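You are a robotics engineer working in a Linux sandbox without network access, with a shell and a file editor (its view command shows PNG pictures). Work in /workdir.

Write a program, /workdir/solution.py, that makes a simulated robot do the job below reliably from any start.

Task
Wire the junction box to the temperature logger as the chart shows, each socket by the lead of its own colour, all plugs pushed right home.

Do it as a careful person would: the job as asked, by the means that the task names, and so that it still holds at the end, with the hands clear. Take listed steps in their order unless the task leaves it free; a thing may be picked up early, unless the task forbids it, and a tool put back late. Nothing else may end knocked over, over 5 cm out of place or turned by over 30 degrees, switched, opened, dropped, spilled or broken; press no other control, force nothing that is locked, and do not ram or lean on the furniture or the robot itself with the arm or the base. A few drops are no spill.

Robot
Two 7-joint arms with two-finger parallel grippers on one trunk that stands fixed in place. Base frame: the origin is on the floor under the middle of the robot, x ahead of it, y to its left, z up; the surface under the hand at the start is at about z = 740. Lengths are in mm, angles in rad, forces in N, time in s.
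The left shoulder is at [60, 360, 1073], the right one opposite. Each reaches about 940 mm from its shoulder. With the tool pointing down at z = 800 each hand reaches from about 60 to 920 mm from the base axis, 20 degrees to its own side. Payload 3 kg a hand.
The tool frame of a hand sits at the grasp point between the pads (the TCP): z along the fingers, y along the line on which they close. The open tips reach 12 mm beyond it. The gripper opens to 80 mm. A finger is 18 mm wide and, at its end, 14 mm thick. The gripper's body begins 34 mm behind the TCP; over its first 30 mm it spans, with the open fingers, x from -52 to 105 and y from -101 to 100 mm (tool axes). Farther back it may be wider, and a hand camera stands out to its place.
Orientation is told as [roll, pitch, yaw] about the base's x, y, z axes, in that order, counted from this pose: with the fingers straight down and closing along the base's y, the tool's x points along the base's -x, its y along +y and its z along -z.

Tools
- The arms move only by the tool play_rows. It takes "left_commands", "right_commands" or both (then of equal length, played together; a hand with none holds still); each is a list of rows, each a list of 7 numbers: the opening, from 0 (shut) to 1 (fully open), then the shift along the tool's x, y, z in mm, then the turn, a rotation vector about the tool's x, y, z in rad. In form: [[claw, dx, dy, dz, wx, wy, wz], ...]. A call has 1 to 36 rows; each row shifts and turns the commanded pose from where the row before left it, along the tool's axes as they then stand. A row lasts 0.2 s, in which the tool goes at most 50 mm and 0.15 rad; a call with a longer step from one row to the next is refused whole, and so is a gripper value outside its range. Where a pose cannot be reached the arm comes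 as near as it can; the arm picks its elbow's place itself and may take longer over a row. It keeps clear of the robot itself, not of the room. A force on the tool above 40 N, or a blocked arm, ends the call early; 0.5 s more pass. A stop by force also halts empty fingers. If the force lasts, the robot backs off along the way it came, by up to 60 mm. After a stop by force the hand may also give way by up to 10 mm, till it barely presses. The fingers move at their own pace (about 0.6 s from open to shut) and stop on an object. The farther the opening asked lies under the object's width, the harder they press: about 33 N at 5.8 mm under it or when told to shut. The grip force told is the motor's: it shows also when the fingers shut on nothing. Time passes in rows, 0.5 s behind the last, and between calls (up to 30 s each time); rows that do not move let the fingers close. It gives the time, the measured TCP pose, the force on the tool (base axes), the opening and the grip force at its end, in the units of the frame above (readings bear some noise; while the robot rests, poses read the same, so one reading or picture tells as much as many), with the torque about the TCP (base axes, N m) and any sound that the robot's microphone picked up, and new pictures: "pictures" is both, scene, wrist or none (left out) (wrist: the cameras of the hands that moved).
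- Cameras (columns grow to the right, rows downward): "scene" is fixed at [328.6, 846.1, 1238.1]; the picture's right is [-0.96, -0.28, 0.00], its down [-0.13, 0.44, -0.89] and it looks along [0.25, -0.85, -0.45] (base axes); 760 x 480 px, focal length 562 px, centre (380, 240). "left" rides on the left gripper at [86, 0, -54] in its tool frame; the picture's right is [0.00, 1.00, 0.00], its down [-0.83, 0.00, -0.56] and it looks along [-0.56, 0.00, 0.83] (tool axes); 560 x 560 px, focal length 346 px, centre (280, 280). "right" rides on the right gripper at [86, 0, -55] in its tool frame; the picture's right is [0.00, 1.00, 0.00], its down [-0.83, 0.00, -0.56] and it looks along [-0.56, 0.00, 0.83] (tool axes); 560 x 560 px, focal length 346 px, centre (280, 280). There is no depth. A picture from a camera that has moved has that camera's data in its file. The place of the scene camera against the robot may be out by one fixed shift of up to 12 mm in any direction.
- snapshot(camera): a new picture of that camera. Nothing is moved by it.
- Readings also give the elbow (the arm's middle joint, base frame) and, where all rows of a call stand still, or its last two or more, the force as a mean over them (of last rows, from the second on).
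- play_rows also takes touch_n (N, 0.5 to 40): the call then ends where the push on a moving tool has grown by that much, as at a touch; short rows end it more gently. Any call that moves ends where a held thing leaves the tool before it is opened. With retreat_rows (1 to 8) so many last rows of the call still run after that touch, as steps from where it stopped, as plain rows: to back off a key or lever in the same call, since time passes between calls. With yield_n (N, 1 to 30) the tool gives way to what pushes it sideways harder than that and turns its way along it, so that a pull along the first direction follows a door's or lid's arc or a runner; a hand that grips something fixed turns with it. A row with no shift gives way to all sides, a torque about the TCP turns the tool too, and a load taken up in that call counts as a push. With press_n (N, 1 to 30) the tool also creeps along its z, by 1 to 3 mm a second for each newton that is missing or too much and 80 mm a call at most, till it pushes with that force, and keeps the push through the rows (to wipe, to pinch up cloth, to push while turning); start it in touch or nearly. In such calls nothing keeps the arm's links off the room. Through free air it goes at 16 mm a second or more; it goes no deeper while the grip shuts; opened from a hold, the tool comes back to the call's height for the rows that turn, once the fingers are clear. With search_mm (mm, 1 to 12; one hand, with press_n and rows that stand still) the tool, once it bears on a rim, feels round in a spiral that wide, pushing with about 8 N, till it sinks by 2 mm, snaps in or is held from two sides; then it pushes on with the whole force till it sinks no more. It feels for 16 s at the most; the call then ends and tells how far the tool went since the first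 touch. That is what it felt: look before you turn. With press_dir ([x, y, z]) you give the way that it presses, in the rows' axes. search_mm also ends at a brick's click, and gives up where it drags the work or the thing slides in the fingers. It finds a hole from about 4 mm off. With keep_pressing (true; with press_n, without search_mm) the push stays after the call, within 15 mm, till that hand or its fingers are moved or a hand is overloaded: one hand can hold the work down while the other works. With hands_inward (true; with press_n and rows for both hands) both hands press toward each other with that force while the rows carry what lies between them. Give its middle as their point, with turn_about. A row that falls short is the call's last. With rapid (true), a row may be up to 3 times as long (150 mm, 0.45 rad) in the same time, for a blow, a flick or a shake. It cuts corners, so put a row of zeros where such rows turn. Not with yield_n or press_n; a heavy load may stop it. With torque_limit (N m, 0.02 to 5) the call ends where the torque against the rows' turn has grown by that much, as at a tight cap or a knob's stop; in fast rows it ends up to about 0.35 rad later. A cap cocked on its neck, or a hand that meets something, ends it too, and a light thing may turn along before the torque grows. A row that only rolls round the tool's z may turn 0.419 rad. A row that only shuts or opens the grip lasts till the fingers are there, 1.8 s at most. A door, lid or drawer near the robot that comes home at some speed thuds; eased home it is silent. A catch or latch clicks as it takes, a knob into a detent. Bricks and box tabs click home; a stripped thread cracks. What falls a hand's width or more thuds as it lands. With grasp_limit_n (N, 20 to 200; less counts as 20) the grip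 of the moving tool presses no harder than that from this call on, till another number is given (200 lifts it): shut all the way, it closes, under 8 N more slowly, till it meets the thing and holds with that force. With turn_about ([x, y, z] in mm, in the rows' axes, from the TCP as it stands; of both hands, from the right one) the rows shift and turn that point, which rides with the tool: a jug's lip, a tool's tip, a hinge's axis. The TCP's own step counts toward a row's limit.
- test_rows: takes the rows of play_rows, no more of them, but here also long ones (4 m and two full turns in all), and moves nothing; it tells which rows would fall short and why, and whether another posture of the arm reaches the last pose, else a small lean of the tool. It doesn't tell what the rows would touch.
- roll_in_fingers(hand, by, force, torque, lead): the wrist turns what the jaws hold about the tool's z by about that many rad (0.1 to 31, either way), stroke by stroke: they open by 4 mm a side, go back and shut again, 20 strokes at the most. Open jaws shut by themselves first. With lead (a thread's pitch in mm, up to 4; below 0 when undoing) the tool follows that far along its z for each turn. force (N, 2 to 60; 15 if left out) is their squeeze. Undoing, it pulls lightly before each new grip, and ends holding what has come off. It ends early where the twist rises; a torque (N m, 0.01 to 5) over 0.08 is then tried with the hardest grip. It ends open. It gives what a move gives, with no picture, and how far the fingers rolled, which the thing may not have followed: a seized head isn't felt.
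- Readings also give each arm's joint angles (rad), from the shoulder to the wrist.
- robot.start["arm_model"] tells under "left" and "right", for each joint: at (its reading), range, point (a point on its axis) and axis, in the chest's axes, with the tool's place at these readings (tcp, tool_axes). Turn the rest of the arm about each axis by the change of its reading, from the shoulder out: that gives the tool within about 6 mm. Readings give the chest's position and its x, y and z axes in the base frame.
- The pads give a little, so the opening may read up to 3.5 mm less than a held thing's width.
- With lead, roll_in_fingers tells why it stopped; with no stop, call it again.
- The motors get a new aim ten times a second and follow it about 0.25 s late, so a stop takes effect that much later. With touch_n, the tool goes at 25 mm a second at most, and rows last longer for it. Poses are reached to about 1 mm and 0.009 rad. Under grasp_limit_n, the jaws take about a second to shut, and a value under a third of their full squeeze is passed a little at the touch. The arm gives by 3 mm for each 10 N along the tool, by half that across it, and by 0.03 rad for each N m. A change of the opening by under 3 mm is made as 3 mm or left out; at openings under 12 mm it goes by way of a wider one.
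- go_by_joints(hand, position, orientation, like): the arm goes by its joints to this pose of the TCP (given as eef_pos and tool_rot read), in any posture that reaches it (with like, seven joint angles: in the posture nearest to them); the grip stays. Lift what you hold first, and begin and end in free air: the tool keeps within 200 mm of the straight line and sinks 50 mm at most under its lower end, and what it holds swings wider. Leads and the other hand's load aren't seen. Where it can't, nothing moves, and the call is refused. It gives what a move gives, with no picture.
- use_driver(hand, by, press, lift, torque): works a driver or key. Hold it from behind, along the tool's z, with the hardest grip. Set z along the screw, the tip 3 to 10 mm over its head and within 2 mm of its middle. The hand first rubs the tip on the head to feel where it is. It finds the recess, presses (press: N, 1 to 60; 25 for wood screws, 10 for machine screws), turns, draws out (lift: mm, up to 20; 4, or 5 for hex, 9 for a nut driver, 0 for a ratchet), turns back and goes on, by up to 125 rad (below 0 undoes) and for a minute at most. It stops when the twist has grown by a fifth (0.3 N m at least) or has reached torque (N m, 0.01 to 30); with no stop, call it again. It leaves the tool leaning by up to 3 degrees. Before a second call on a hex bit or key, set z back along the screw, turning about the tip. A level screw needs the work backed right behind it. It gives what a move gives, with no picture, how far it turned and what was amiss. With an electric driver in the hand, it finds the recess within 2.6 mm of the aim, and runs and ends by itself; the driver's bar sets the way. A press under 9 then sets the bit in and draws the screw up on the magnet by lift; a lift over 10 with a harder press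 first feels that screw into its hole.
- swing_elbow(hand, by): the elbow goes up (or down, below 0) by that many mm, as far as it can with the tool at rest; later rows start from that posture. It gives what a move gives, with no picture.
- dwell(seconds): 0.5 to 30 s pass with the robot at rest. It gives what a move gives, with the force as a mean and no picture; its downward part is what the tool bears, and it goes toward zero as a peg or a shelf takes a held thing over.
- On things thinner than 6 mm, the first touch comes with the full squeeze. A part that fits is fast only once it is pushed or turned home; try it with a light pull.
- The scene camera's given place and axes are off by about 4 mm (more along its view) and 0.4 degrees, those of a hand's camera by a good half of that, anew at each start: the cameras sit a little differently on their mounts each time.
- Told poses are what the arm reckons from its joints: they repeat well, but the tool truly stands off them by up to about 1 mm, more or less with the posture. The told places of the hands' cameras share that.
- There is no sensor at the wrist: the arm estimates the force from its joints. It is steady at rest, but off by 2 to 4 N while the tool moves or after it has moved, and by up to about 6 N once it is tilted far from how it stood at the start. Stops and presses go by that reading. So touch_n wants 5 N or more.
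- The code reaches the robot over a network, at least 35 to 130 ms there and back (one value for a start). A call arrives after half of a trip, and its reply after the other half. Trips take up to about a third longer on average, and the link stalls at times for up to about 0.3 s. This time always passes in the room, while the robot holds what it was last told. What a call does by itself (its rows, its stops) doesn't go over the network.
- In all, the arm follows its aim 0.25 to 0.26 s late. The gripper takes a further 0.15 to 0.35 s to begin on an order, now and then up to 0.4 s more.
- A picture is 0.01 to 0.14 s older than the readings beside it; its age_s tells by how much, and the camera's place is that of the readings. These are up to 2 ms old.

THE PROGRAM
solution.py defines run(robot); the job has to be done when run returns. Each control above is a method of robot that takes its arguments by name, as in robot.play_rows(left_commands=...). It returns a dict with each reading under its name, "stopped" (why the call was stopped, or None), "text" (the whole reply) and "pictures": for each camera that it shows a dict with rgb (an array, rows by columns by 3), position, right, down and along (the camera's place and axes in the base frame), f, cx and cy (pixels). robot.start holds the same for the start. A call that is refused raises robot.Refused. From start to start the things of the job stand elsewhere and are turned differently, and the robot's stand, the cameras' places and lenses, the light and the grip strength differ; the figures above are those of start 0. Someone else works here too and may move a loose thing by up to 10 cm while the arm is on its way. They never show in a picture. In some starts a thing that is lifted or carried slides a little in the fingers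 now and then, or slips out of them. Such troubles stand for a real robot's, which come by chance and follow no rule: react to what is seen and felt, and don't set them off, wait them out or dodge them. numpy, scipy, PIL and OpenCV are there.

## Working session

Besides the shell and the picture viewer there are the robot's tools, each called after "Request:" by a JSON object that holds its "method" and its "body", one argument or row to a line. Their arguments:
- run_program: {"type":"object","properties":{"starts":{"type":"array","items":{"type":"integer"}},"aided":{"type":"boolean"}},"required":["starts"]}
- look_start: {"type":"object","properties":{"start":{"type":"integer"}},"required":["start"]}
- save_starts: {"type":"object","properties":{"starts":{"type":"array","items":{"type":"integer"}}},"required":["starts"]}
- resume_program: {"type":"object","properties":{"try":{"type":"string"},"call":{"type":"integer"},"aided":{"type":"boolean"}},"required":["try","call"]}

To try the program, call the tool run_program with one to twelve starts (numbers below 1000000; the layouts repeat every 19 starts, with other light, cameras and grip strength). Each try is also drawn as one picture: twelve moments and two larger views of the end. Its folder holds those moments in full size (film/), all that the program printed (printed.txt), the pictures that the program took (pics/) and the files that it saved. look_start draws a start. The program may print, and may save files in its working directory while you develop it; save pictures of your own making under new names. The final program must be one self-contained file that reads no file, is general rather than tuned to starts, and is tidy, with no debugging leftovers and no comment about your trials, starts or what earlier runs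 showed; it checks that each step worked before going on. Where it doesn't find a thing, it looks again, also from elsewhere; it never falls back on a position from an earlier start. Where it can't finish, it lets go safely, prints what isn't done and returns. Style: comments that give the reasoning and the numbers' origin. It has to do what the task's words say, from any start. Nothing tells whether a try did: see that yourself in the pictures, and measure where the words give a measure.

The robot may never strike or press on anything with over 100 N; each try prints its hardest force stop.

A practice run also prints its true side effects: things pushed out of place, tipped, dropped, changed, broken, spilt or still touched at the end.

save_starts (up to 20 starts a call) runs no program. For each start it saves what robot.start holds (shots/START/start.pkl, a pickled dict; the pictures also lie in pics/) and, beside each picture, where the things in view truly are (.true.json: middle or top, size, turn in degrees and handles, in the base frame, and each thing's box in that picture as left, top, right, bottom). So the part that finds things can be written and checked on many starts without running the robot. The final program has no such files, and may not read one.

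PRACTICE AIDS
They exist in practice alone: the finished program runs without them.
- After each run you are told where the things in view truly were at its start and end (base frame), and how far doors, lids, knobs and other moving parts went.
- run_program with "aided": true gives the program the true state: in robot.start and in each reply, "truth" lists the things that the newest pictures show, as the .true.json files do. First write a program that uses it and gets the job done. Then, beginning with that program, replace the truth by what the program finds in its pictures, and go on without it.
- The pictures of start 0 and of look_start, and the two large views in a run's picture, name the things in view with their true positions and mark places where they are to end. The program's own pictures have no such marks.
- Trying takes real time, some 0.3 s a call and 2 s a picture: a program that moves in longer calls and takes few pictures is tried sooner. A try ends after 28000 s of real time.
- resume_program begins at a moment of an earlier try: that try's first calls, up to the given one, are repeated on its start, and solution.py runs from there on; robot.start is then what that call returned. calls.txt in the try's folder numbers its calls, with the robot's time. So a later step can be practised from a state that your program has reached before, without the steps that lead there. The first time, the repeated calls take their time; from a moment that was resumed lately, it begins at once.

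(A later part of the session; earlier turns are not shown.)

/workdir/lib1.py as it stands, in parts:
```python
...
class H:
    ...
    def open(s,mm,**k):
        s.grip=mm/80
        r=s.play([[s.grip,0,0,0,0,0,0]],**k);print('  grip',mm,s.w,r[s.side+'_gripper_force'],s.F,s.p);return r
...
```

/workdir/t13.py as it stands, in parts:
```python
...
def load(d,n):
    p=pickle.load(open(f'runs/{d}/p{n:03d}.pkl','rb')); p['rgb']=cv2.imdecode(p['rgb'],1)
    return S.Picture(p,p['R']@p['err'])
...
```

Request:
{"method": "run_program", "body": {
  "starts": [41,47,48,50,52,57,58,59,63,64,65,68],
  "aided": false
}}

```text
start 41: the program ran to its end; ended at 461 s after 278 calls; force stops 0; side effects: none; picture: runs/029_start41/film.png
truly, at the start (base frame, mm): green probe lead middle [578.0, 35.0, 753.0]; green probe plug middle [577.0, 338.0, 756.0], turned 0.0 degrees; green probe plug middle [579.0, -268.0, 756.0], turned -180.0 degrees; pink probe lead middle [653.0, 35.0, 753.0]; pink probe plug middle [653.0, 338.0, 756.0], turned 0.0 degrees; pink probe plug middle [655.0, -268.0, 756.0], turned -180.0 degrees; orange probe lead middle [502.0, 35.0, 753.0]; orange probe plug middle [501.0, 338.0, 756.0], turned 0.0 degrees; orange probe plug middle [503.0, -268.0, 756.0], turned -180.0 degrees; purple probe lead middle [540.0, 99.0, 753.0]; purple probe plug middle [539.0, 402.0, 756.0], turned 0.0 degrees; purple probe plug middle [541.0, -204.0, 756.0], turned -180.0 degrees; black probe lead middle [616.0, 99.0, 753.0]; black probe plug middle [615.0, 402.0, 756.0], turned 0.0 degrees; black probe plug middle [617.0, -204.0, 756.0], turned -180.0 degrees; junction box middle [742.0, 268.0, 779.0], turned -90.0 degrees
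truly, at the end (base frame, mm): green probe lead middle [575.0, 156.0, 759.0]; green probe plug middle [682.0, 377.0, 776.0], turned -90.0 degrees; green probe plug middle [683.0, -32.0, 776.0], turned -90.0 degrees; pink probe lead middle [578.0, 132.0, 761.0]; pink probe plug middle [682.0, 322.0, 776.0], turned -90.0 degrees; pink probe plug middle [683.0, 22.0, 776.0], turned -90.0 degrees; orange probe lead middle [560.0, 60.0, 761.0]; orange probe plug middle [684.0, -142.0, 776.0], turned -90.0 degrees; purple probe lead middle [555.0, 94.0, 758.0]; purple probe plug middle [684.0, -87.0, 776.0], turned -90.0 degrees; black probe lead middle [609.0, -29.0, 759.0]; black probe plug middle [683.0, 158.0, 776.0], turned -90.0 degrees; black probe plug middle [684.0, -253.0, 776.0], turned -90.0 degrees; junction box middle [743.0, 268.0, 779.0], turned -90.0 degrees
All ten plugs are home.

start 47: the program ran to its end; ended at 459 s after 278 calls; force stops 0; side effects: none; picture: runs/029_start47/film.png
truly, at the start (base frame, mm): green probe lead middle [588.0, 43.0, 753.0]; green probe plug middle [588.0, 346.0, 756.0], turned 0.0 degrees; green probe plug middle [588.0, -260.0, 756.0], turned -180.0 degrees; pink probe lead middle [663.0, 43.0, 753.0]; pink probe plug middle [664.0, 346.0, 756.0], turned 0.0 degrees; pink probe plug middle [664.0, -260.0, 756.0], turned -180.0 degrees; orange probe lead middle [511.0, 43.0, 753.0]; orange probe plug middle [512.0, 346.0, 756.0], turned 0.0 degrees; orange probe plug middle [512.0, -260.0, 756.0], turned -180.0 degrees; purple probe lead middle [550.0, 107.0, 753.0]; purple probe plug middle [550.0, 410.0, 756.0], turned 0.0 degrees; purple probe plug middle [550.0, -196.0, 756.0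], turned -180.0 degrees; black probe lead middle [626.0, 107.0, 753.0]; black probe plug middle [626.0, 410.0, 756.0], turned 0.0 degrees; black probe plug middle [626.0, -196.0, 756.0], turned -180.0 degrees; temperature logger middle [752.0, -107.0, 779.0], turned -90.0 degrees
truly, at the end (base frame, mm): green probe lead middle [600.0, 149.0, 759.0]; green probe plug middle [693.0, 385.0, 776.0], turned -90.0 degrees; green probe plug middle [693.0, -25.0, 776.0], turned -90.0 degrees; pink probe lead middle [581.0, 147.0, 760.0]; pink probe plug middle [693.0, 330.0, 776.0], turned -90.0 degrees; pink probe plug middle [693.0, 30.0, 776.0], turned -90.0 degrees; orange probe lead middle [571.0, 67.0, 759.0]; orange probe plug middle [693.0, 275.0, 776.0], turned -90.0 degrees; orange probe plug middle [693.0, -134.0, 776.0], turned -90.0 degrees; purple probe lead middle [548.0, 76.0, 760.0]; purple probe plug middle [693.0, -80.0, 776.0], turned -90.0 degrees; black probe lead middle [597.0, -17.0, 760.0]; black probe plug middle [693.0, -245.0, 776.0], turned -90.0 degrees; junction box middle [753.0, 275.0, 779.0], turned -90.0 degrees
All ten plugs are home.

start 48: the program ran to its end; ended at 499 s after 291 calls; force stops 0; side effects: none; picture: runs/029_start48/film.png
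truly, at the start (base frame, mm): green probe lead middle [638.0, 43.0, 753.0]; green probe plug middle [638.0, 346.0, 756.0], turned 0.0 degrees; green probe plug middle [638.0, -260.0, 756.0], turned -180.0 degrees; pink probe lead middle [713.0, 43.0, 753.0]; pink probe plug middle [714.0, 346.0, 756.0], turned 0.0 degrees; pink probe plug middle [714.0, -260.0, 756.0], turned -180.0 degrees; orange probe lead middle [561.0, 43.0, 753.0]; orange probe plug middle [562.0, 346.0, 756.0], turned 0.0 degrees; orange probe plug middle [562.0, -260.0, 756.0], turned -180.0 degrees; purple probe lead middle [600.0, 107.0, 753.0]; purple probe plug middle [600.0, 410.0, 756.0], turned 0.0 degrees; purple probe plug middle [600.0, -196.0, 756.0], turned -180.0 degrees; black probe lead middle [676.0, 107.0, 753.0]; black probe plug middle [676.0, 410.0, 756.0], turned 0.0 degrees; black probe plug middle [676.0, -196.0, 756.0], turned -180.0 degrees; junction box middle [802.0, 275.0, 779.0], turned -90.0 degrees
truly, at the end (base frame, mm): green probe lead middle [634.0, 156.0, 761.0]; green probe plug middle [743.0, 385.0, 776.0], turned -90.0 degrees; green probe plug middle [743.0, -25.0, 776.0], turned -90.0 degrees; pink probe lead middle [641.0, 150.0, 760.0]; pink probe plug middle [743.0, 331.0, 776.0], turned -90.0 degrees; pink probe plug middle [743.0, 30.0, 776.0], turned -90.0 degrees; orange probe lead middle [621.0, 68.0, 761.0]; orange probe plug middle [743.0, 275.0, 776.0], turned -90.0 degrees; orange probe plug middle [743.0, -135.0, 776.0], turned -90.0 degrees; purple probe lead middle [624.0, 100.0, 758.0]; purple probe plug middle [743.0, 220.0, 776.0], turned -90.0 degrees; purple probe plug middle [743.0, -80.0, 776.0], turned -90.0 degrees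; black probe lead middle [662.0, -21.0, 758.0]; black probe plug middle [743.0, 165.0, 776.0], turned -90.0 degrees; black probe plug middle [743.0, -245.0, 776.0], turned -90.0 degrees; junction box middle [803.0, 275.0, 779.0], turned -90.0 degrees
All ten plugs are home.

start 50: the program ran to its end; ended at 464 s after 278 calls; force stops 0; side effects: none; picture: runs/029_start50/film.png
truly, at the start (base frame, mm): green probe lead middle [588.0, 43.0, 753.0]; green probe plug middle [588.0, 346.0, 756.0], turned 0.0 degrees; green probe plug middle [588.0, -260.0, 756.0], turned -180.0 degrees; pink probe lead middle [663.0, 43.0, 753.0]; pink probe plug middle [664.0, 346.0, 756.0], turned 0.0 degrees; pink probe plug middle [664.0, -260.0, 756.0], turned -180.0 degrees; orange probe lead middle [511.0, 43.0, 753.0]; orange probe plug middle [512.0, 346.0, 756.0], turned 0.0 degrees; orange probe plug middle [512.0, -260.0, 756.0], turned -180.0 degrees; purple probe lead middle [550.0, 107.0, 753.0]; purple probe plug middle [550.0, 410.0, 756.0], turned 0.0 degrees; purple probe plug middle [550.0, -196.0, 756.0], turned -180.0 degrees; black probe lead middle [626.0, 107.0, 753.0]; black probe plug middle [626.0, 410.0, 756.0], turned 0.0 degrees; black probe plug middle [626.0, -196.0, 756.0], turned -180.0 degrees; junction box middle [752.0, 275.0, 779.0], turned -90.0 degrees
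truly, at the end (base frame, mm): green probe lead middle [584.0, 156.0, 761.0]; green probe plug middle [693.0, 385.0, 776.0], turned -90.0 degrees; green probe plug middle [693.0, -24.0, 776.0], turned -90.0 degrees; pink probe lead middle [581.0, 159.0, 760.0]; pink probe plug middle [693.0, 30.0, 776.0], turned -89.0 degrees; orange probe lead middle [571.0, 68.0, 760.0]; orange probe plug middle [693.0, -134.0, 776.0], turned -90.0 degrees; purple probe lead middle [580.0, 98.0, 759.0]; purple probe plug middle [693.0, -79.0, 776.0], turned -90.0 degrees; black probe lead middle [605.0, -18.0, 759.0]; black probe plug middle [693.0, 165.0, 776.0], turned -90.0 degrees; black probe plug middle [693.0, -244.0, 776.0], turned -90.0 degrees; junction box middle [753.0, 275.0, 779.0], turned -90.0 degrees
All ten plugs are home.

start 52: the program ran to its end; ended at 479 s after 278 calls; force stops 0; side effects: none; picture: runs/029_start52/film.png
truly, at the start (base frame, mm): green probe lead middle [588.0, 43.0, 753.0]; green probe plug middle [588.0, 346.0, 756.0], turned 0.0 degrees; green probe plug middle [588.0, -260.0, 756.0], turned -180.0 degrees; pink probe lead middle [663.0, 43.0, 753.0]; pink probe plug middle [664.0, 346.0, 756.0], turned 0.0 degrees; pink probe plug middle [664.0, -260.0, 756.0], turned 180.0 degrees; orange probe lead middle [511.0, 43.0, 753.0]; orange probe plug middle [512.0, 346.0, 756.0], turned 0.0 degrees; orange probe plug middle [512.0, -260.0, 756.0], turned -180.0 degrees; purple probe lead middle [550.0, 107.0, 753.0]; purple probe plug middle [550.0, 410.0, 756.0], turned 0.0 degrees; purple probe plug middle [550.0, -196.0, 756.0], turned -180.0 degrees; black probe lead middle [626.0, 107.0, 753.0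]; black probe plug middle [626.0, 410.0, 756.0], turned 0.0 degrees; black probe plug middle [626.0, -196.0, 756.0], turned -180.0 degrees; junction box middle [752.0, 275.0, 779.0], turned -90.0 degrees
truly, at the end (base frame, mm): green probe lead middle [584.0, 155.0, 761.0]; green probe plug middle [693.0, 385.0, 776.0], turned -90.0 degrees; green probe plug middle [693.0, -25.0, 776.0], turned -90.0 degrees; pink probe lead middle [586.0, 155.0, 759.0]; pink probe plug middle [693.0, 330.0, 776.0], turned -91.0 degrees; pink probe plug middle [693.0, 30.0, 776.0], turned -90.0 degrees; orange probe lead middle [571.0, 68.0, 761.0]; orange probe plug middle [693.0, 275.0, 776.0], turned -90.0 degrees; orange probe plug middle [693.0, -135.0, 776.0], turned -90.0 degrees; purple probe lead middle [573.0, 103.0, 759.0]; purple probe plug middle [693.0, 220.0, 776.0], turned -90.0 degrees; purple probe plug middle [693.0, -80.0, 776.0], turned -90.0 degrees; black probe lead middle [607.0, -20.0, 759.0]; black probe plug middle [693.0, 165.0, 776.0], turned -90.0 degrees; black probe plug middle [693.0, -245.0, 776.0], turned -90.0 degrees; junction box middle [753.0, 275.0, 779.0], turned -90.0 degrees
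All ten plugs are home.

start 57: the program ran to its end; ended at 468 s after 278 calls; force stops 0; side effects: none; picture: runs/029_start57/film.png
truly, at the start (base frame, mm): green probe lead middle [576.0, 34.0, 753.0]; green probe plug middle [578.0, 337.0, 756.0], turned 0.0 degrees; green probe plug middle [575.0, -269.0, 756.0], turned 180.0 degrees; pink probe lead middle [651.0, 34.0, 753.0]; pink probe plug middle [654.0, 337.0, 756.0], turned 0.0 degrees; pink probe plug middle [651.0, -269.0, 756.0], turned 180.0 degrees; orange probe lead middle [500.0, 34.0, 753.0]; orange probe plug middle [502.0, 337.0, 756.0], turned 0.0 degrees; orange probe plug middle [499.0, -269.0, 756.0], turned 180.0 degrees; purple probe lead middle [538.0, 98.0, 753.0]; purple probe plug middle [540.0, 401.0, 756.0], turned 0.0 degrees; purple probe plug middle [537.0, -205.0, 756.0], turned 180.0 degrees; black probe lead middle [614.0, 98.0, 753.0]; black probe plug middle [616.0, 401.0, 756.0], turned 0.0 degrees; black probe plug middle [613.0, -205.0, 756.0], turned 180.0 degrees; temperature logger middle [739.0, -117.0, 779.0], turned -90.0 degrees
truly, at the end (base frame, mm): green probe lead middle [574.0, 152.0, 760.0]; green probe plug middle [683.0, 375.0, 776.0], turned -90.0 degrees; green probe plug middle [681.0, -34.0, 776.0], turned -90.0 degrees; pink probe lead middle [575.0, 139.0, 760.0]; pink probe plug middle [683.0, 321.0, 776.0], turned -91.0 degrees; pink probe plug middle [681.0, 20.0, 776.0], turned -90.0 degrees; orange probe lead middle [559.0, 58.0, 759.0]; orange probe plug middle [682.0, 265.0, 776.0], turned -90.0 degrees; orange probe plug middle [680.0, -144.0, 776.0], turned -90.0 degrees; purple probe lead middle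 [537.0, 67.0, 760.0]; purple probe plug middle [682.0, 210.0, 776.0], turned -90.0 degrees; purple probe plug middle [680.0, -89.0, 776.0], turned -90.0 degrees; black probe lead middle [604.0, -29.0, 759.0]; black probe plug middle [682.0, 155.0, 776.0], turned -91.0 degrees; black probe plug middle [680.0, -254.0, 776.0], turned -90.0 degrees; junction box middle [742.0, 265.0, 779.0], turned -90.0 degrees
All ten plugs are home.

start 58: the program ran to its end; ended at 466 s after 281 calls; force stops 0; side effects: none; picture: runs/029_start58/film.png
truly, at the start (base frame, mm): green probe lead middle [682.0, 24.0, 753.0]; green probe plug middle [683.0, 326.0, 756.0], turned 0.0 degrees; green probe plug middle [681.0, -279.0, 756.0], turned 180.0 degrees; pink probe lead middle [757.0, 23.0, 753.0]; pink probe plug middle [759.0, 326.0, 756.0], turned 0.0 degrees; pink probe plug middle [757.0, -280.0, 756.0], turned 180.0 degrees; orange probe lead middle [605.0, 24.0, 753.0]; orange probe plug middle [607.0, 327.0, 756.0], turned 0.0 degrees; orange probe plug middle [605.0, -279.0, 756.0], turned 180.0 degrees; purple probe lead middle [644.0, 88.0, 753.0]; purple probe plug middle [645.0, 391.0, 756.0], turned 0.0 degrees; purple probe plug middle [643.0, -215.0, 756.0], turned 180.0 degrees; black probe lead middle [720.0, 87.0, 753.0]; black probe plug middle [721.0, 390.0, 756.0], turned 0.0 degrees; black probe plug middle [719.0, -216.0, 756.0], turned 180.0 degrees; junction box middle [847.0, 255.0, 779.0], turned -90.0 degrees
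truly, at the end (base frame, mm): green probe lead middle [679.0, 136.0, 761.0]; green probe plug middle [788.0, 365.0, 776.0], turned -90.0 degrees; green probe plug middle [787.0, -45.0, 776.0], turned -90.0 degrees; pink probe lead middle [684.0, 132.0, 760.0]; pink probe plug middle [788.0, 310.0, 776.0], turned -91.0 degrees; pink probe plug middle [787.0, 10.0, 776.0], turned -90.0 degrees; orange probe lead middle [665.0, 49.0, 761.0]; orange probe plug middle [788.0, 255.0, 776.0], turned -90.0 degrees; orange probe plug middle [786.0, -155.0, 776.0], turned -90.0 degrees; purple probe lead middle [669.0, 77.0, 758.0]; purple probe plug middle [787.0, 200.0, 776.0], turned -90.0 degrees; purple probe plug middle [786.0, -100.0, 776.0], turned -90.0 degrees; black probe lead middle [705.0, -41.0, 759.0]; black probe plug middle [787.0, 145.0, 776.0], turned -90.0 degrees; black probe plug middle [786.0, -265.0, 776.0], turned -90.0 degrees
All ten plugs are home.

start 59: the program ran to its end; ended at 485 s after 294 calls; force stops 0; side effects: none; picture: runs/029_start59/film.png
truly, at the start (base frame, mm): green probe lead middle [579.0, 11.0, 753.0]; green probe plug middle [576.0, 314.0, 756.0], turned 1.0 degrees; green probe plug middle [583.0, -292.0, 756.0], turned -179.0 degrees; pink probe lead middle [654.0, 12.0, 753.0]; pink probe plug middle [652.0, 315.0, 756.0], turned 1.0 degrees; pink probe plug middle [659.0, -291.0, 756.0], turned -179.0 degrees; orange probe lead middle [503.0, 10.0, 753.0]; orange probe plug middle [500.0, 313.0, 756.0], turned 1.0 degrees; orange probe plug middle [507.0, -293.0, 756.0], turned -179.0 degrees; purple probe lead middle [540.0, 75.0, 753.0]; purple probe plug middle [537.0, 378.0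, 756.0], turned 1.0 degrees; purple probe plug middle [544.0, -228.0, 756.0], turned -179.0 degrees; black probe lead middle [616.0, 76.0, 753.0]; black probe plug middle [613.0, 378.0, 756.0], turned 1.0 degrees; black probe plug middle [620.0, -227.0, 756.0], turned -179.0 degrees; temperature logger middle [745.0, -138.0, 779.0], turned -89.0 degrees
truly, at the end (base frame, mm): green probe lead middle [569.0, 139.0, 759.0]; green probe plug middle [680.0, 354.0, 776.0], turned -89.0 degrees; green probe plug middle [685.0, -55.0, 776.0], turned -89.0 degrees; pink probe lead middle [577.0, 107.0, 760.0]; pink probe plug middle [681.0, 300.0, 776.0], turned -89.0 degrees; pink probe plug middle [684.0, 0.0, 776.0], turned -89.0 degrees; orange probe lead middle [561.0, 35.0, 761.0]; orange probe plug middle [682.0, 244.0, 776.0], turned -89.0 degrees; orange probe plug middle [686.0, -165.0, 776.0], turned -89.0 degrees; purple probe lead middle [573.0, 73.0, 759.0]; purple probe plug middle [682.0, 189.0, 776.0], turned -89.0 degrees; purple probe plug middle [686.0, -110.0, 776.0], turned -89.0 degrees; black probe lead middle [607.0, -52.0, 759.0]; black probe plug middle [683.0, 134.0, 776.0], turned -89.0 degrees; black probe plug middle [687.0, -275.0, 776.0], turned -89.0 degrees; junction box middle [742.0, 245.0, 779.0], turned -89.0 degrees
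All ten plugs are home.

start 63: the program ran to its end; ended at 481 s after 281 calls; force stops 0; side effects: none; picture: runs/029_start63/film.png
truly, at the start (base frame, mm): green probe lead middle [688.0, 43.0, 753.0]; green probe plug middle [688.0, 346.0, 756.0], turned 0.0 degrees; green probe plug middle [688.0, -260.0, 756.0], turned -180.0 degrees; pink probe lead middle [763.0, 43.0, 753.0]; pink probe plug middle [764.0, 346.0, 756.0], turned 0.0 degrees; pink probe plug middle [764.0, -260.0, 756.0], turned -180.0 degrees; orange probe lead middle [611.0, 43.0, 753.0]; orange probe plug middle [612.0, 346.0, 756.0], turned 0.0 degrees; orange probe plug middle [612.0, -260.0, 756.0], turned -180.0 degrees; purple probe lead middle [650.0, 107.0, 753.0]; purple probe plug middle [650.0, 410.0, 756.0], turned 0.0 degrees; purple probe plug middle [650.0, -196.0, 756.0], turned -180.0 degrees; black probe lead middle [726.0, 107.0, 753.0]; black probe plug middle [726.0, 410.0, 756.0], turned 0.0 degrees; black probe plug middle [726.0, -196.0, 756.0], turned -180.0 degrees; junction box middle [852.0, 275.0, 779.0], turned -90.0 degrees
truly, at the end (base frame, mm): green probe lead middle [683.0, 157.0, 761.0]; green probe plug middle [793.0, 385.0, 776.0], turned -90.0 degrees; green probe plug middle [793.0, -25.0, 776.0], turned -90.0 degrees; pink probe lead middle [685.0, 152.0, 760.0]; pink probe plug middle [793.0, 330.0, 776.0], turned -90.0 degrees; pink probe plug middle [793.0, 30.0, 776.0], turned -90.0 degrees; orange probe lead middle [671.0, 68.0, 761.0]; orange probe plug middle [793.0, 275.0, 776.0], turned -90.0 degrees; orange probe plug middle [793.0, -135.0, 776.0], turned -90.0 degrees; purple probe lead middle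 [679.0, 108.0, 759.0]; purple probe plug middle [793.0, 220.0, 776.0], turned -90.0 degrees; purple probe plug middle [793.0, -80.0, 776.0], turned -90.0 degrees; black probe lead middle [712.0, -22.0, 758.0]; black probe plug middle [793.0, 165.0, 776.0], turned -90.0 degrees; black probe plug middle [793.0, -245.0, 776.0], turned -90.0 degrees
All ten plugs are home.

start 64: the program ran to its end; ended at 486 s after 281 calls; force stops 0; side effects: none; picture: runs/029_start64/film.png
truly, at the start (base frame, mm): green probe lead middle [638.0, 43.0, 753.0]; green probe plug middle [638.0, 346.0, 756.0], turned 0.0 degrees; green probe plug middle [638.0, -260.0, 756.0], turned -180.0 degrees; pink probe lead middle [713.0, 43.0, 753.0]; pink probe plug middle [714.0, 346.0, 756.0], turned 0.0 degrees; pink probe plug middle [714.0, -260.0, 756.0], turned -180.0 degrees; orange probe lead middle [561.0, 43.0, 753.0]; orange probe plug middle [562.0, 346.0, 756.0], turned 0.0 degrees; orange probe plug middle [562.0, -260.0, 756.0], turned -180.0 degrees; purple probe lead middle [600.0, 107.0, 753.0]; purple probe plug middle [600.0, 410.0, 756.0], turned 0.0 degrees; purple probe plug middle [600.0, -196.0, 756.0], turned -180.0 degrees; black probe lead middle [676.0, 107.0, 753.0]; black probe plug middle [676.0, 410.0, 756.0], turned 0.0 degrees; black probe plug middle [676.0, -196.0, 756.0], turned -180.0 degrees; junction box middle [802.0, 275.0, 779.0], turned -90.0 degrees
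truly, at the end (base frame, mm): green probe lead middle [633.0, 156.0, 761.0]; green probe plug middle [743.0, 385.0, 776.0], turned -90.0 degrees; green probe plug middle [743.0, -25.0, 776.0], turned -90.0 degrees; pink probe lead middle [644.0, 142.0, 760.0]; pink probe plug middle [743.0, 330.0, 776.0], turned -90.0 degrees; pink probe plug middle [743.0, 30.0, 776.0], turned -90.0 degrees; orange probe lead middle [621.0, 68.0, 760.0]; orange probe plug middle [743.0, 275.0, 776.0], turned -90.0 degrees; orange probe plug middle [743.0, -135.0, 776.0], turned -90.0 degrees; purple probe lead middle [630.0, 103.0, 759.0]; purple probe plug middle [743.0, 220.0, 776.0], turned -90.0 degrees; purple probe plug middle [743.0, -80.0, 776.0], turned -90.0 degrees; black probe lead middle [668.0, -26.0, 759.0]; black probe plug middle [743.0, 165.0, 776.0], turned -90.0 degrees; black probe plug middle [743.0, -244.0, 776.0], turned -90.0 degrees; junction box middle [803.0, 275.0, 779.0], turned -90.0 degrees
All ten plugs are home.

start 65: the program ran to its end; ended at 505 s after 300 calls; force stops 0; side effects: none; picture: runs/029_start65/film.png
truly, at the start (base frame, mm): green probe lead middle [688.0, 143.0, 753.0]; green probe plug middle [688.0, 446.0, 756.0], turned 0.0 degrees; green probe plug middle [688.0, -160.0, 756.0], turned -180.0 degrees; pink probe lead middle [763.0, 143.0, 753.0]; pink probe plug middle [764.0, 446.0, 756.0], turned 0.0 degrees; pink probe plug middle [764.0, -160.0, 756.0], turned -180.0 degrees; orange probe lead middle [611.0, 143.0, 753.0]; orange probe plug middle [612.0, 446.0, 756.0], turned 0.0 degrees; orange probe plug middle [612.0, -160.0, 756.0], turned -180.0 degrees; purple probe lead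 middle [650.0, 207.0, 753.0]; purple probe plug middle [650.0, 510.0, 756.0], turned 0.0 degrees; purple probe plug middle [650.0, -96.0, 756.0], turned -180.0 degrees; black probe lead middle [726.0, 207.0, 753.0]; black probe plug middle [726.0, 510.0, 756.0], turned 0.0 degrees; black probe plug middle [726.0, -96.0, 756.0], turned -180.0 degrees; temperature logger middle [852.0, -7.0, 779.0], turned -90.0 degrees
truly, at the end (base frame, mm): green probe lead middle [688.0, 262.0, 759.0]; green probe plug middle [793.0, 485.0, 776.0], turned -90.0 degrees; green probe plug middle [793.0, 75.0, 776.0], turned -90.0 degrees; pink probe lead middle [685.0, 243.0, 761.0]; pink probe plug middle [793.0, 431.0, 776.0], turned -91.0 degrees; pink probe plug middle [793.0, 130.0, 776.0], turned -90.0 degrees; orange probe lead middle [670.0, 167.0, 761.0]; orange probe plug middle [793.0, 375.0, 776.0], turned -90.0 degrees; orange probe plug middle [793.0, -35.0, 776.0], turned -90.0 degrees; purple probe lead middle [668.0, 199.0, 758.0]; purple probe plug middle [793.0, 320.0, 776.0], turned -90.0 degrees; purple probe plug middle [793.0, 20.0, 776.0], turned -90.0 degrees; black probe lead middle [715.0, 80.0, 758.0]; black probe plug middle [793.0, 265.0, 776.0], turned -90.0 degrees; black probe plug middle [793.0, -144.0, 776.0], turned -90.0 degrees; junction box middle [853.0, 375.0, 779.0], turned -90.0 degrees
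All ten plugs are home.

start 68: the program ran to its end; ended at 505 s after 292 calls; force stops 0; side effects: none; picture: runs/029_start68/film.png
truly, at the start (base frame, mm): green probe lead middle [688.0, 143.0, 753.0]; green probe plug middle [688.0, 446.0, 756.0], turned 0.0 degrees; green probe plug middle [688.0, -160.0, 756.0], turned -180.0 degrees; pink probe lead middle [763.0, 143.0, 753.0]; pink probe plug middle [764.0, 446.0, 756.0], turned 0.0 degrees; pink probe plug middle [764.0, -160.0, 756.0], turned 180.0 degrees; orange probe lead middle [611.0, 143.0, 753.0]; orange probe plug middle [612.0, 446.0, 756.0], turned 0.0 degrees; orange probe plug middle [612.0, -160.0, 756.0], turned -180.0 degrees; purple probe lead middle [650.0, 207.0, 753.0]; purple probe plug middle [650.0, 510.0, 756.0], turned 0.0 degrees; purple probe plug middle [650.0, -96.0, 756.0], turned -180.0 degrees; black probe lead middle [726.0, 207.0, 753.0]; black probe plug middle [726.0, 510.0, 756.0], turned 0.0 degrees; black probe plug middle [726.0, -96.0, 756.0], turned -180.0 degrees; probe lead kit board middle [747.0, 175.0, 753.0], turned -90.0 degrees
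truly, at the end (base frame, mm): green probe lead middle [686.0, 265.0, 759.0]; green probe plug middle [793.0, 485.0, 776.0], turned -90.0 degrees; green probe plug middle [793.0, 75.0, 776.0], turned -90.0 degrees; pink probe lead middle [685.0, 248.0, 761.0]; pink probe plug middle [793.0, 430.0, 776.0], turned -90.0 degrees; pink probe plug middle [793.0, 130.0, 776.0], turned -90.0 degrees; orange probe lead middle [671.0, 169.0, 761.0]; orange probe plug middle [793.0, 375.0, 776.0], turned -90.0 degrees; orange probe plug middle [793.0, -35.0, 776.0], turned -90.0 degrees; purple probe lead middle [669.0, 201.0, 758.0]; purple probe plug middle [793.0, 320.0, 776.0], turned -90.0 degrees; purple probe plug middle [793.0, 20.0, 776.0], turned -90.0 degrees; black probe lead middle [713.0, 79.0, 759.0]; black probe plug middle [793.0, 265.0, 776.0], turned -90.0 degrees; black probe plug middle [793.0, -145.0, 776.0], turned -90.0 degrees; junction box middle [853.0, 375.0, 779.0], turned -90.0 degrees
All ten plugs are home.
```

```bash
cd /workdir; md5sum solution.py final_v2.py; python3 - <<'E'
import glob,json,os,numpy as np,cv2
ims=[]
for s in (41,47,50):
    d=f'runs/029_start{s}'
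    fs=[f for f in sorted(glob.glob(d+'/pics/*.json')) if json.load(open(f))['position'][1]>150]
    im=cv2.imread(fs[-1][:-5]+'.png'); im=cv2.resize(im[200:380,90:470],None,fx=3,fy=3,interpolation=cv2.INTER_CUBIC)[60:480]
    cv2.putText(im,f'{s} {os.path.basename(fs[-1])}',(5,22),0,0.7,(0,255,255),2); ims.append(im)
cv2.imwrite('show.png',np.vstack(ims))
for s in (48,59,65,68):
    d=f'runs/029_start{s}'
    snaps=[l.split()[0] for l in open(d+'/calls.txt') if 'snapshot' in l]
    fs=[f for f in sorted(glob.glob(d+'/pics/*.json')) if not os.path.basename(f).startswith('000')]
    print(s,' '.join('%s/%s%s(%.0f,%.0f,%.0f)'%(c,os.path.basename(f)[:3],os.path.basename(f)[4],*json.load(open(f))['position']) for c,f in zip(snaps[9:],fs[9:])));print()
E
```

```text
391a253fdb3dc2ea5ea60d27361835ac  solution.py
391a253fdb3dc2ea5ea60d27361835ac  final_v2.py
48 24/031r(709,-171,864) 34/044r(548,-109,1030) 37/048l(572,34,861) 43/056l(606,27,834) 45/058l(619,30,833) 55/071r(548,-109,1030) 58/075l(548,274,1030) 60/078l(727,254,865) 68/087l(548,275,1029) 70/090l(745,262,866) 80/101l(548,275,1030) 82/104l(534,278,860) 88/111l(608,332,842) 90/113l(619,332,840) 99/123l(547,275,1030) 101/126l(671,317,863) 111/137l(548,276,1030) 113/140l(569,176,861) 119/146l(606,165,838) 121/148l(618,164,837) 130/158l(547,275,1029) 133/162r(550,-109,1030) 135/164r(672,-103,862) 145/175r(548,-110,1030) 147/178r(582,-115,861) 153/184r(609,-248,837) 155/186r(617,-247,838) 164/196r(548,-110,1030) 166/198r(639,-170,861) 172/205r(609,-28,839) 174/207r(618,-28,842) 183/217r(549,-109,1030) 186/220l(548,275,1030) 188/223l(639,252,861) 194/229l(608,384,839) 196/231l(617,386,840) 205/241l(548,276,1030) 207/243l(602,318,861) 213/250l(609,220,838) 215/252l(618,221,838) 224/261l(548,275,1029) 227/265r(548,-109,1030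) 229/267r(600,-104,860) 235/273r(609,-84,838) 237/275r(619,-82,838) 246/285r(548,-110,1030) 248/287r(563,-170,861) 254/294r(608,-138,838) 256/296r(623,-137,850) 265/305r(548,-109,1030) 268/308l(548,275,1029) 270/311l(564,253,860) 276/317l(608,275,837) 278/319l(616,276,838) 287/328l(548,275,1029) 290/332r(548,-109,1030)

59 23/029l(561,228,878) 25/032l(568,314,878) 27/034l(639,229,877) 29/037l(540,46,1011) 31/039l(488,245,1030) 33/042l(492,-139,1030) 36/046r(652,-198,864) 46/059r(492,-136,1032) 48/062r(509,6,861) 54/069r(549,-3,841) 56/071r(560,-2,842) 65/082r(490,-137,1029) 68/086l(487,245,1029) 70/089l(650,222,864) 80/101l(488,246,1030) 82/103l(480,243,860) 84/105l(488,246,1030) 86/108l(474,244,860) 92/115l(543,298,839) 94/117l(554,298,838) 103/127l(488,245,1030) 105/129l(611,288,863) 115/141l(488,245,1030) 117/143l(509,142,860) 123/150l(548,135,839) 125/152l(558,133,837) 134/162l(487,246,1029) 136/164l(491,-137,1029) 139/168r(614,-132,862) 149/179r(492,-138,1030) 151/181r(519,-150,861) 157/188r(551,-278,836) 159/190r(560,-277,835) 168/200r(490,-138,1030) 170/202r(584,-200,861) 176/209r(550,-57,838) 178/211r(559,-59,839) 187/220r(490,-137,1030) 190/224l(487,246,1030) 192/226l(579,222,861) 198/233l(548,355,841) 200/235l(560,354,846) 209/244l(488,246,1030) 211/247l(540,287,861) 217/253l(548,190,839) 219/255l(556,188,841) 228/265l(487,247,1030) 230/267l(491,-137,1029) 233/270r(543,-132,861) 239/277r(551,-111,838) 241/279r(562,-112,843) 250/288r(491,-138,1030) 252/291r(507,-201,861) 258/297r(552,-169,839) 260/299r(560,-167,839) 269/308r(490,-138,1030) 272/312l(488,245,1030) 274/314l(504,222,860) 280/320l(548,244,838) 282/322l(568,243,853) 291/332l(488,246,1029) 293/334l(491,-137,1030)

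65 24/031r(757,-72,865) 34/044r(598,-11,1030) 37/048l(623,115,859) 43/056l(657,127,834) 45/058l(666,129,833) 54/069l(596,-10,1029) 56/071l(597,371,1029) 58/074l(778,352,866) 68/086l(598,372,1030) 70/088l(584,374,860) 76/095l(658,427,841) 78/097l(669,428,839) 87/108l(598,371,1030) 89/110l(721,413,863) 99/122l(597,370,1030) 101/125l(620,268,861) 107/131l(656,260,837) 109/133l(666,262,837) 118/143l(598,371,1030) 120/146l(598,-12,1031) 123/149r(721,-5,864) 133/161r(598,-11,1030) 135/163r(628,-14,861) 141/170r(654,-145,835) 143/172r(671,-144,842) 152/182r(597,-8,1031) 154/184r(689,-68,861) 164/195r(597,-10,1030) 167/199l(613,-12,851) 173/205l(651,72,830) 175/207l(661,75,830) 184/217l(596,-10,1030) 186/219l(598,370,1029) 188/221l(687,350,861) 196/230l(598,371,1030) 198/232l(690,350,860) 204/239l(653,480,840) 206/241l(662,482,841) 215/251l(598,371,1029) 217/253l(652,415,861) 223/259l(660,316,839) 225/261l(667,319,838) 234/271l(598,370,1030) 236/273l(598,-12,1029) 238/275l(649,4,840) 244/282l(646,16,819) 246/284l(658,17,818) 255/293l(598,-12,1030) 258/297r(612,-59,844) 264/303r(647,-38,822) 266/305r(658,-37,822) 275/315r(597,-12,1030) 278/318l(599,372,1029) 280/320l(611,351,861) 286/327l(660,372,837) 288/329l(667,374,838) 297/338l(598,371,1029) 299/340l(598,-10,1029)

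68 24/032r(756,-66,865) 34/045r(597,-5,1030) 37/049l(623,120,860) 43/057l(657,131,833) 45/059l(667,132,834) 54/070l(598,-6,1030) 56/073l(598,378,1030) 58/075l(562,403,1005) 60/078l(777,358,865) 70/090l(598,379,1031) 72/092l(581,382,861) 78/099l(658,434,841) 80/101l(669,433,840) 89/112l(598,378,1030) 91/114l(721,421,862) 101/126l(598,378,1030) 103/128l(616,277,861) 109/135l(655,269,838) 111/137l(666,267,837) 120/147l(598,379,1030) 122/150l(597,-4,1029) 125/153r(720,1,864) 135/165r(597,-6,1031) 137/167r(626,-16,861) 143/174r(655,-144,836) 145/176r(664,-144,835) 154/186r(596,-7,1030) 156/188r(689,-69,862) 166/199r(597,-7,1031) 169/203l(611,-4,851) 175/209l(653,76,831) 177/211l(663,76,831) 186/221l(597,-6,1031) 188/223l(598,378,1031) 190/225l(687,356,861) 196/232l(657,489,838) 198/234l(669,486,839) 207/244l(598,378,1030) 209/246l(652,422,861) 215/253l(658,322,839) 217/255l(670,321,838) 226/264l(598,378,1030) 228/266l(598,-5,1031) 230/269l(650,12,840) 236/275l(648,21,818) 238/277l(657,21,818) 247/287l(600,-5,1030) 250/290r(611,-54,843) 256/296r(645,-32,821) 258/298r(656,-35,821) 267/308r(597,-5,1030) 270/311l(599,378,1030) 272/314l(609,355,861) 278/320l(658,377,838) 280/322l(669,377,838) 289/331l(598,379,1030) 291/334l(598,-6,1030)
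```

View /workdir/show.png

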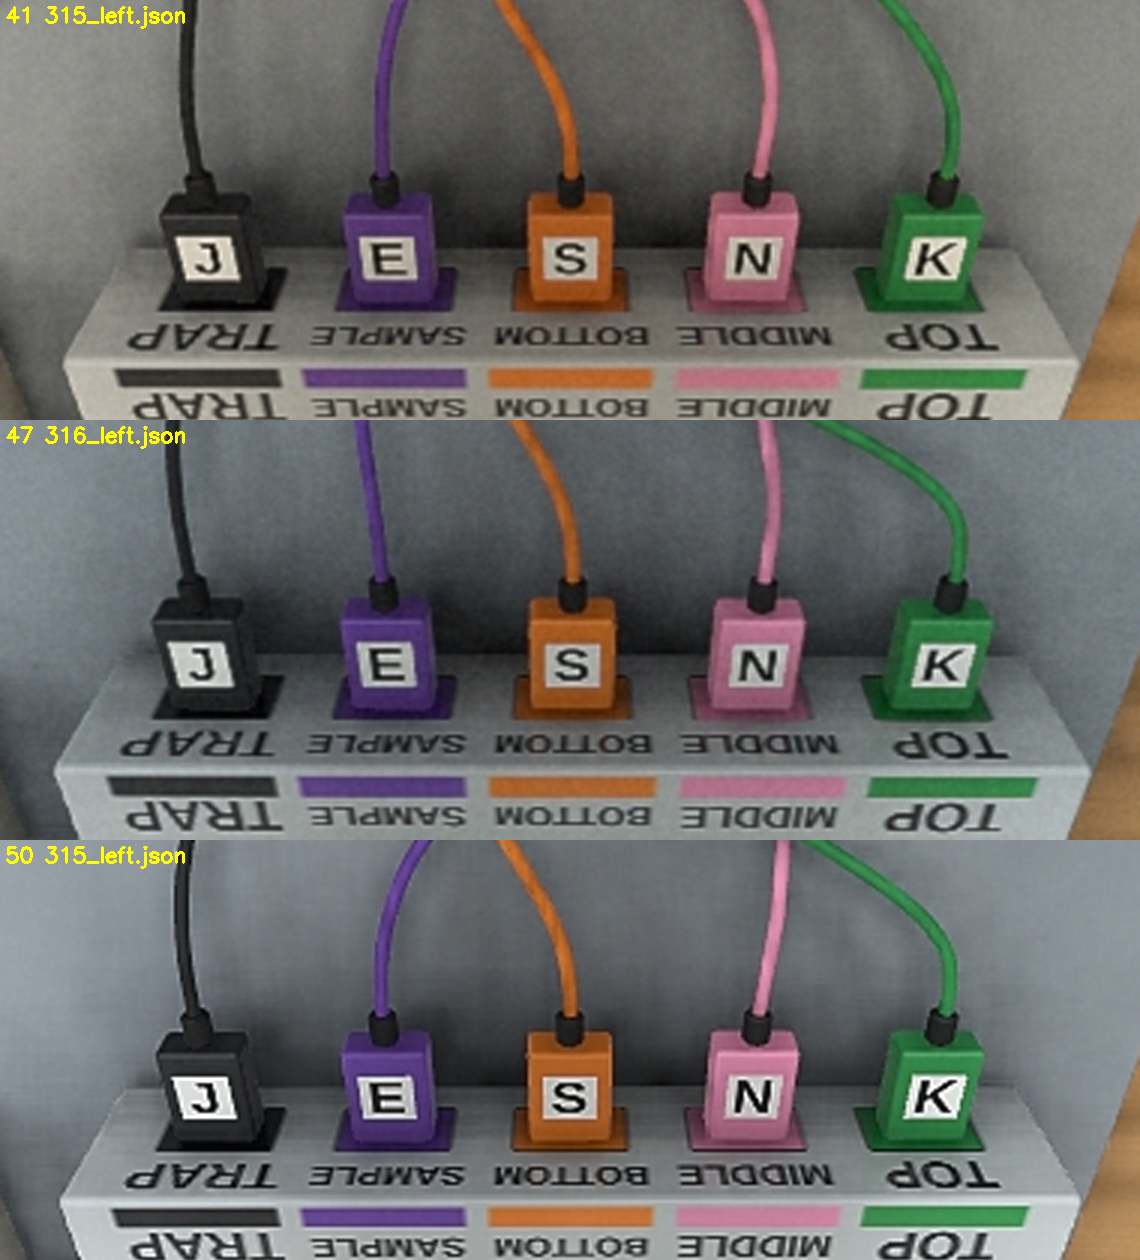

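```bash
cd /workdir; sed -n 60,68p runs/029_start48/calls.txt; echo; sed -n 188,196p runs/029_start65/calls.txt; cat > solution.py <<'E'
def run(robot):
    print([l for l in robot.start['text'].split('\n') if not any(k in l for k in ('joint','elbow','chest','moment','right'))])
E
```

```text
60 121.1 s snapshot
61 122.3 s play_rows
62 124.9 s play_rows
63 126.1 s play_rows
64 127.8 s play_rows
65 129.0 s play_rows
66 130.2 s play_rows
67 134.4 s play_rows
68 134.5 s snapshot

188 324.8 s snapshot
189 325.8 s play_rows
190 328.5 s play_rows
191 329.4 s play_rows
192 331.0 s play_rows
193 332.2 s play_rows
194 333.4 s play_rows
195 336.7 s play_rows
196 336.8 s snapshot
```

Request:
{"method": "resume_program", "body": {
  "try": "029_start48",
  "call": 64
}}

```text
start 48: the program ran to its end; ended at 128 s after 0 calls; force stops 0; side effects: none; picture: runs/030_start48/film.png
truly, at the start (base frame, mm): green probe lead middle [638.0, 43.0, 753.0]; green probe plug middle [638.0, 346.0, 756.0], turned 0.0 degrees; green probe plug middle [638.0, -260.0, 756.0], turned -180.0 degrees; pink probe lead middle [713.0, 43.0, 753.0]; pink probe plug middle [714.0, 346.0, 756.0], turned 0.0 degrees; pink probe plug middle [714.0, -260.0, 756.0], turned -180.0 degrees; orange probe lead middle [561.0, 43.0, 753.0]; orange probe plug middle [562.0, 346.0, 756.0], turned 0.0 degrees; orange probe plug middle [562.0, -260.0, 756.0], turned -180.0 degrees; purple probe lead middle [600.0, 107.0, 753.0]; purple probe plug middle [600.0, 410.0, 756.0], turned 0.0 degrees; purple probe plug middle [600.0, -196.0, 756.0], turned -180.0 degrees; black probe lead middle [676.0, 107.0, 753.0]; black probe plug middle [676.0, 410.0, 756.0], turned 0.0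 degrees; black probe plug middle [676.0, -196.0, 756.0], turned -180.0 degrees; junction box middle [802.0, 275.0, 779.0], turned -90.0 degrees
truly, at the end (base frame, mm): green probe lead middle [638.0, 43.0, 753.0]; green probe plug middle [638.0, 346.0, 756.0], turned 0.0 degrees; green probe plug middle [638.0, -260.0, 756.0], turned -180.0 degrees; pink probe lead middle [679.0, 125.0, 758.0]; pink probe plug middle [717.0, 358.0, 756.0], turned 24.0 degrees; pink probe plug middle [743.0, 30.0, 776.0], turned -90.0 degrees; orange probe lead middle [561.0, 43.0, 753.0]; orange probe plug middle [562.0, 346.0, 756.0], turned 0.0 degrees; orange probe plug middle [562.0, -260.0, 756.0], turned -180.0 degrees; purple probe lead middle [600.0, 107.0, 753.0]; purple probe plug middle [600.0, 410.0, 756.0], turned 0.0 degrees; purple probe plug middle [600.0, -196.0, 756.0], turned -180.0 degrees; black probe lead middle [676.0, 107.0, 753.0]; black probe plug middle [676.0, 410.0, 756.0], turned 0.0 degrees; black probe plug middle [676.0, -196.0, 756.0], turned -180.0 degrees; junction box middle [802.0, 275.0, 779.0], turned -90.0 degrees
['time_s: 127.8', 'left_eef_pos: [698.2, 333.5, 806.3]', 'left_tool_rot: [-0.225, -0.003, 1.66]', 'left_ft_force: [0.4, -0.3, -0.7]', 'left_grip_width: 0.0', 'left_gripper_force: 30.9', 'stopped in row 6 (left hand): the held thing left the tool; the commanded pose is now the measured one']
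```

Request:
{"method": "resume_program", "body": {
  "try": "029_start65",
  "call": 192
}}

```text
start 65: the program ran to its end; ended at 331 s after 0 calls; force stops 0; side effects: none; picture: runs/031_start65/film.png
truly, at the start (base frame, mm): green probe lead middle [688.0, 143.0, 753.0]; green probe plug middle [688.0, 446.0, 756.0], turned 0.0 degrees; green probe plug middle [688.0, -160.0, 756.0], turned -180.0 degrees; pink probe lead middle [763.0, 143.0, 753.0]; pink probe plug middle [764.0, 446.0, 756.0], turned 0.0 degrees; pink probe plug middle [764.0, -160.0, 756.0], turned -180.0 degrees; orange probe lead middle [611.0, 143.0, 753.0]; orange probe plug middle [612.0, 446.0, 756.0], turned 0.0 degrees; orange probe plug middle [612.0, -160.0, 756.0], turned -180.0 degrees; purple probe lead middle [650.0, 207.0, 753.0]; purple probe plug middle [650.0, 510.0, 756.0], turned 0.0 degrees; purple probe plug middle [650.0, -96.0, 756.0], turned -180.0 degrees; black probe lead middle [726.0, 207.0, 753.0]; black probe plug middle [726.0, 510.0, 756.0], turned 0.0 degrees; black probe plug middle [726.0, -96.0, 756.0], turned -180.0 degrees; temperature logger middle [852.0, -7.0, 779.0], turned -90.0 degrees
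truly, at the end (base frame, mm): green probe lead middle [682.0, 175.0, 758.0]; green probe plug middle [686.0, 451.0, 756.0], turned 1.0 degrees; green probe plug middle [793.0, 75.0, 776.0], turned -90.0 degrees; pink probe lead middle [685.0, 247.0, 761.0]; pink probe plug middle [792.0, 430.0, 776.0], turned -90.0 degrees; pink probe plug middle [793.0, 130.0, 776.0], turned -90.0 degrees; orange probe lead middle [611.0, 143.0, 753.0]; orange probe plug middle [612.0, 446.0, 756.0], turned 0.0 degrees; purple probe lead middle [650.0, 207.0, 753.0]; purple probe plug middle [650.0, 510.0, 756.0], turned 0.0 degrees; purple probe plug middle [650.0, -96.0, 756.0], turned -180.0 degrees; black probe lead middle [715.0, 80.0, 759.0]; black probe plug middle [793.0, 265.0, 776.0], turned -90.0 degrees; black probe plug middle [793.0, -144.0, 776.0], turned -90.0 degrees; junction box middle [853.0, 375.0, 779.0], turned -90.0 degrees; probe lead kit board middle [747.0, 175.0, 753.0], turned -90.0 degrees
['time_s: 331.0', 'left_eef_pos: [691.9, 442.3, 803.4]', 'left_tool_rot: [0.001, -0.003, 1.422]', 'left_ft_force: [3.3, 1.7, 0.2]', 'left_grip_width: 0.0', 'left_gripper_force: 22.6', 'stopped in row 6 (left hand): the held thing left the tool; the commanded pose is now the measured one']
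```

```bash
cd /workdir; cp final_v2.py solution.py; md5sum solution.py runs/029_start68/solution.py
```

```text
391a253fdb3dc2ea5ea60d27361835ac  solution.py
391a253fdb3dc2ea5ea60d27361835ac  runs/029_start68/solution.py
```

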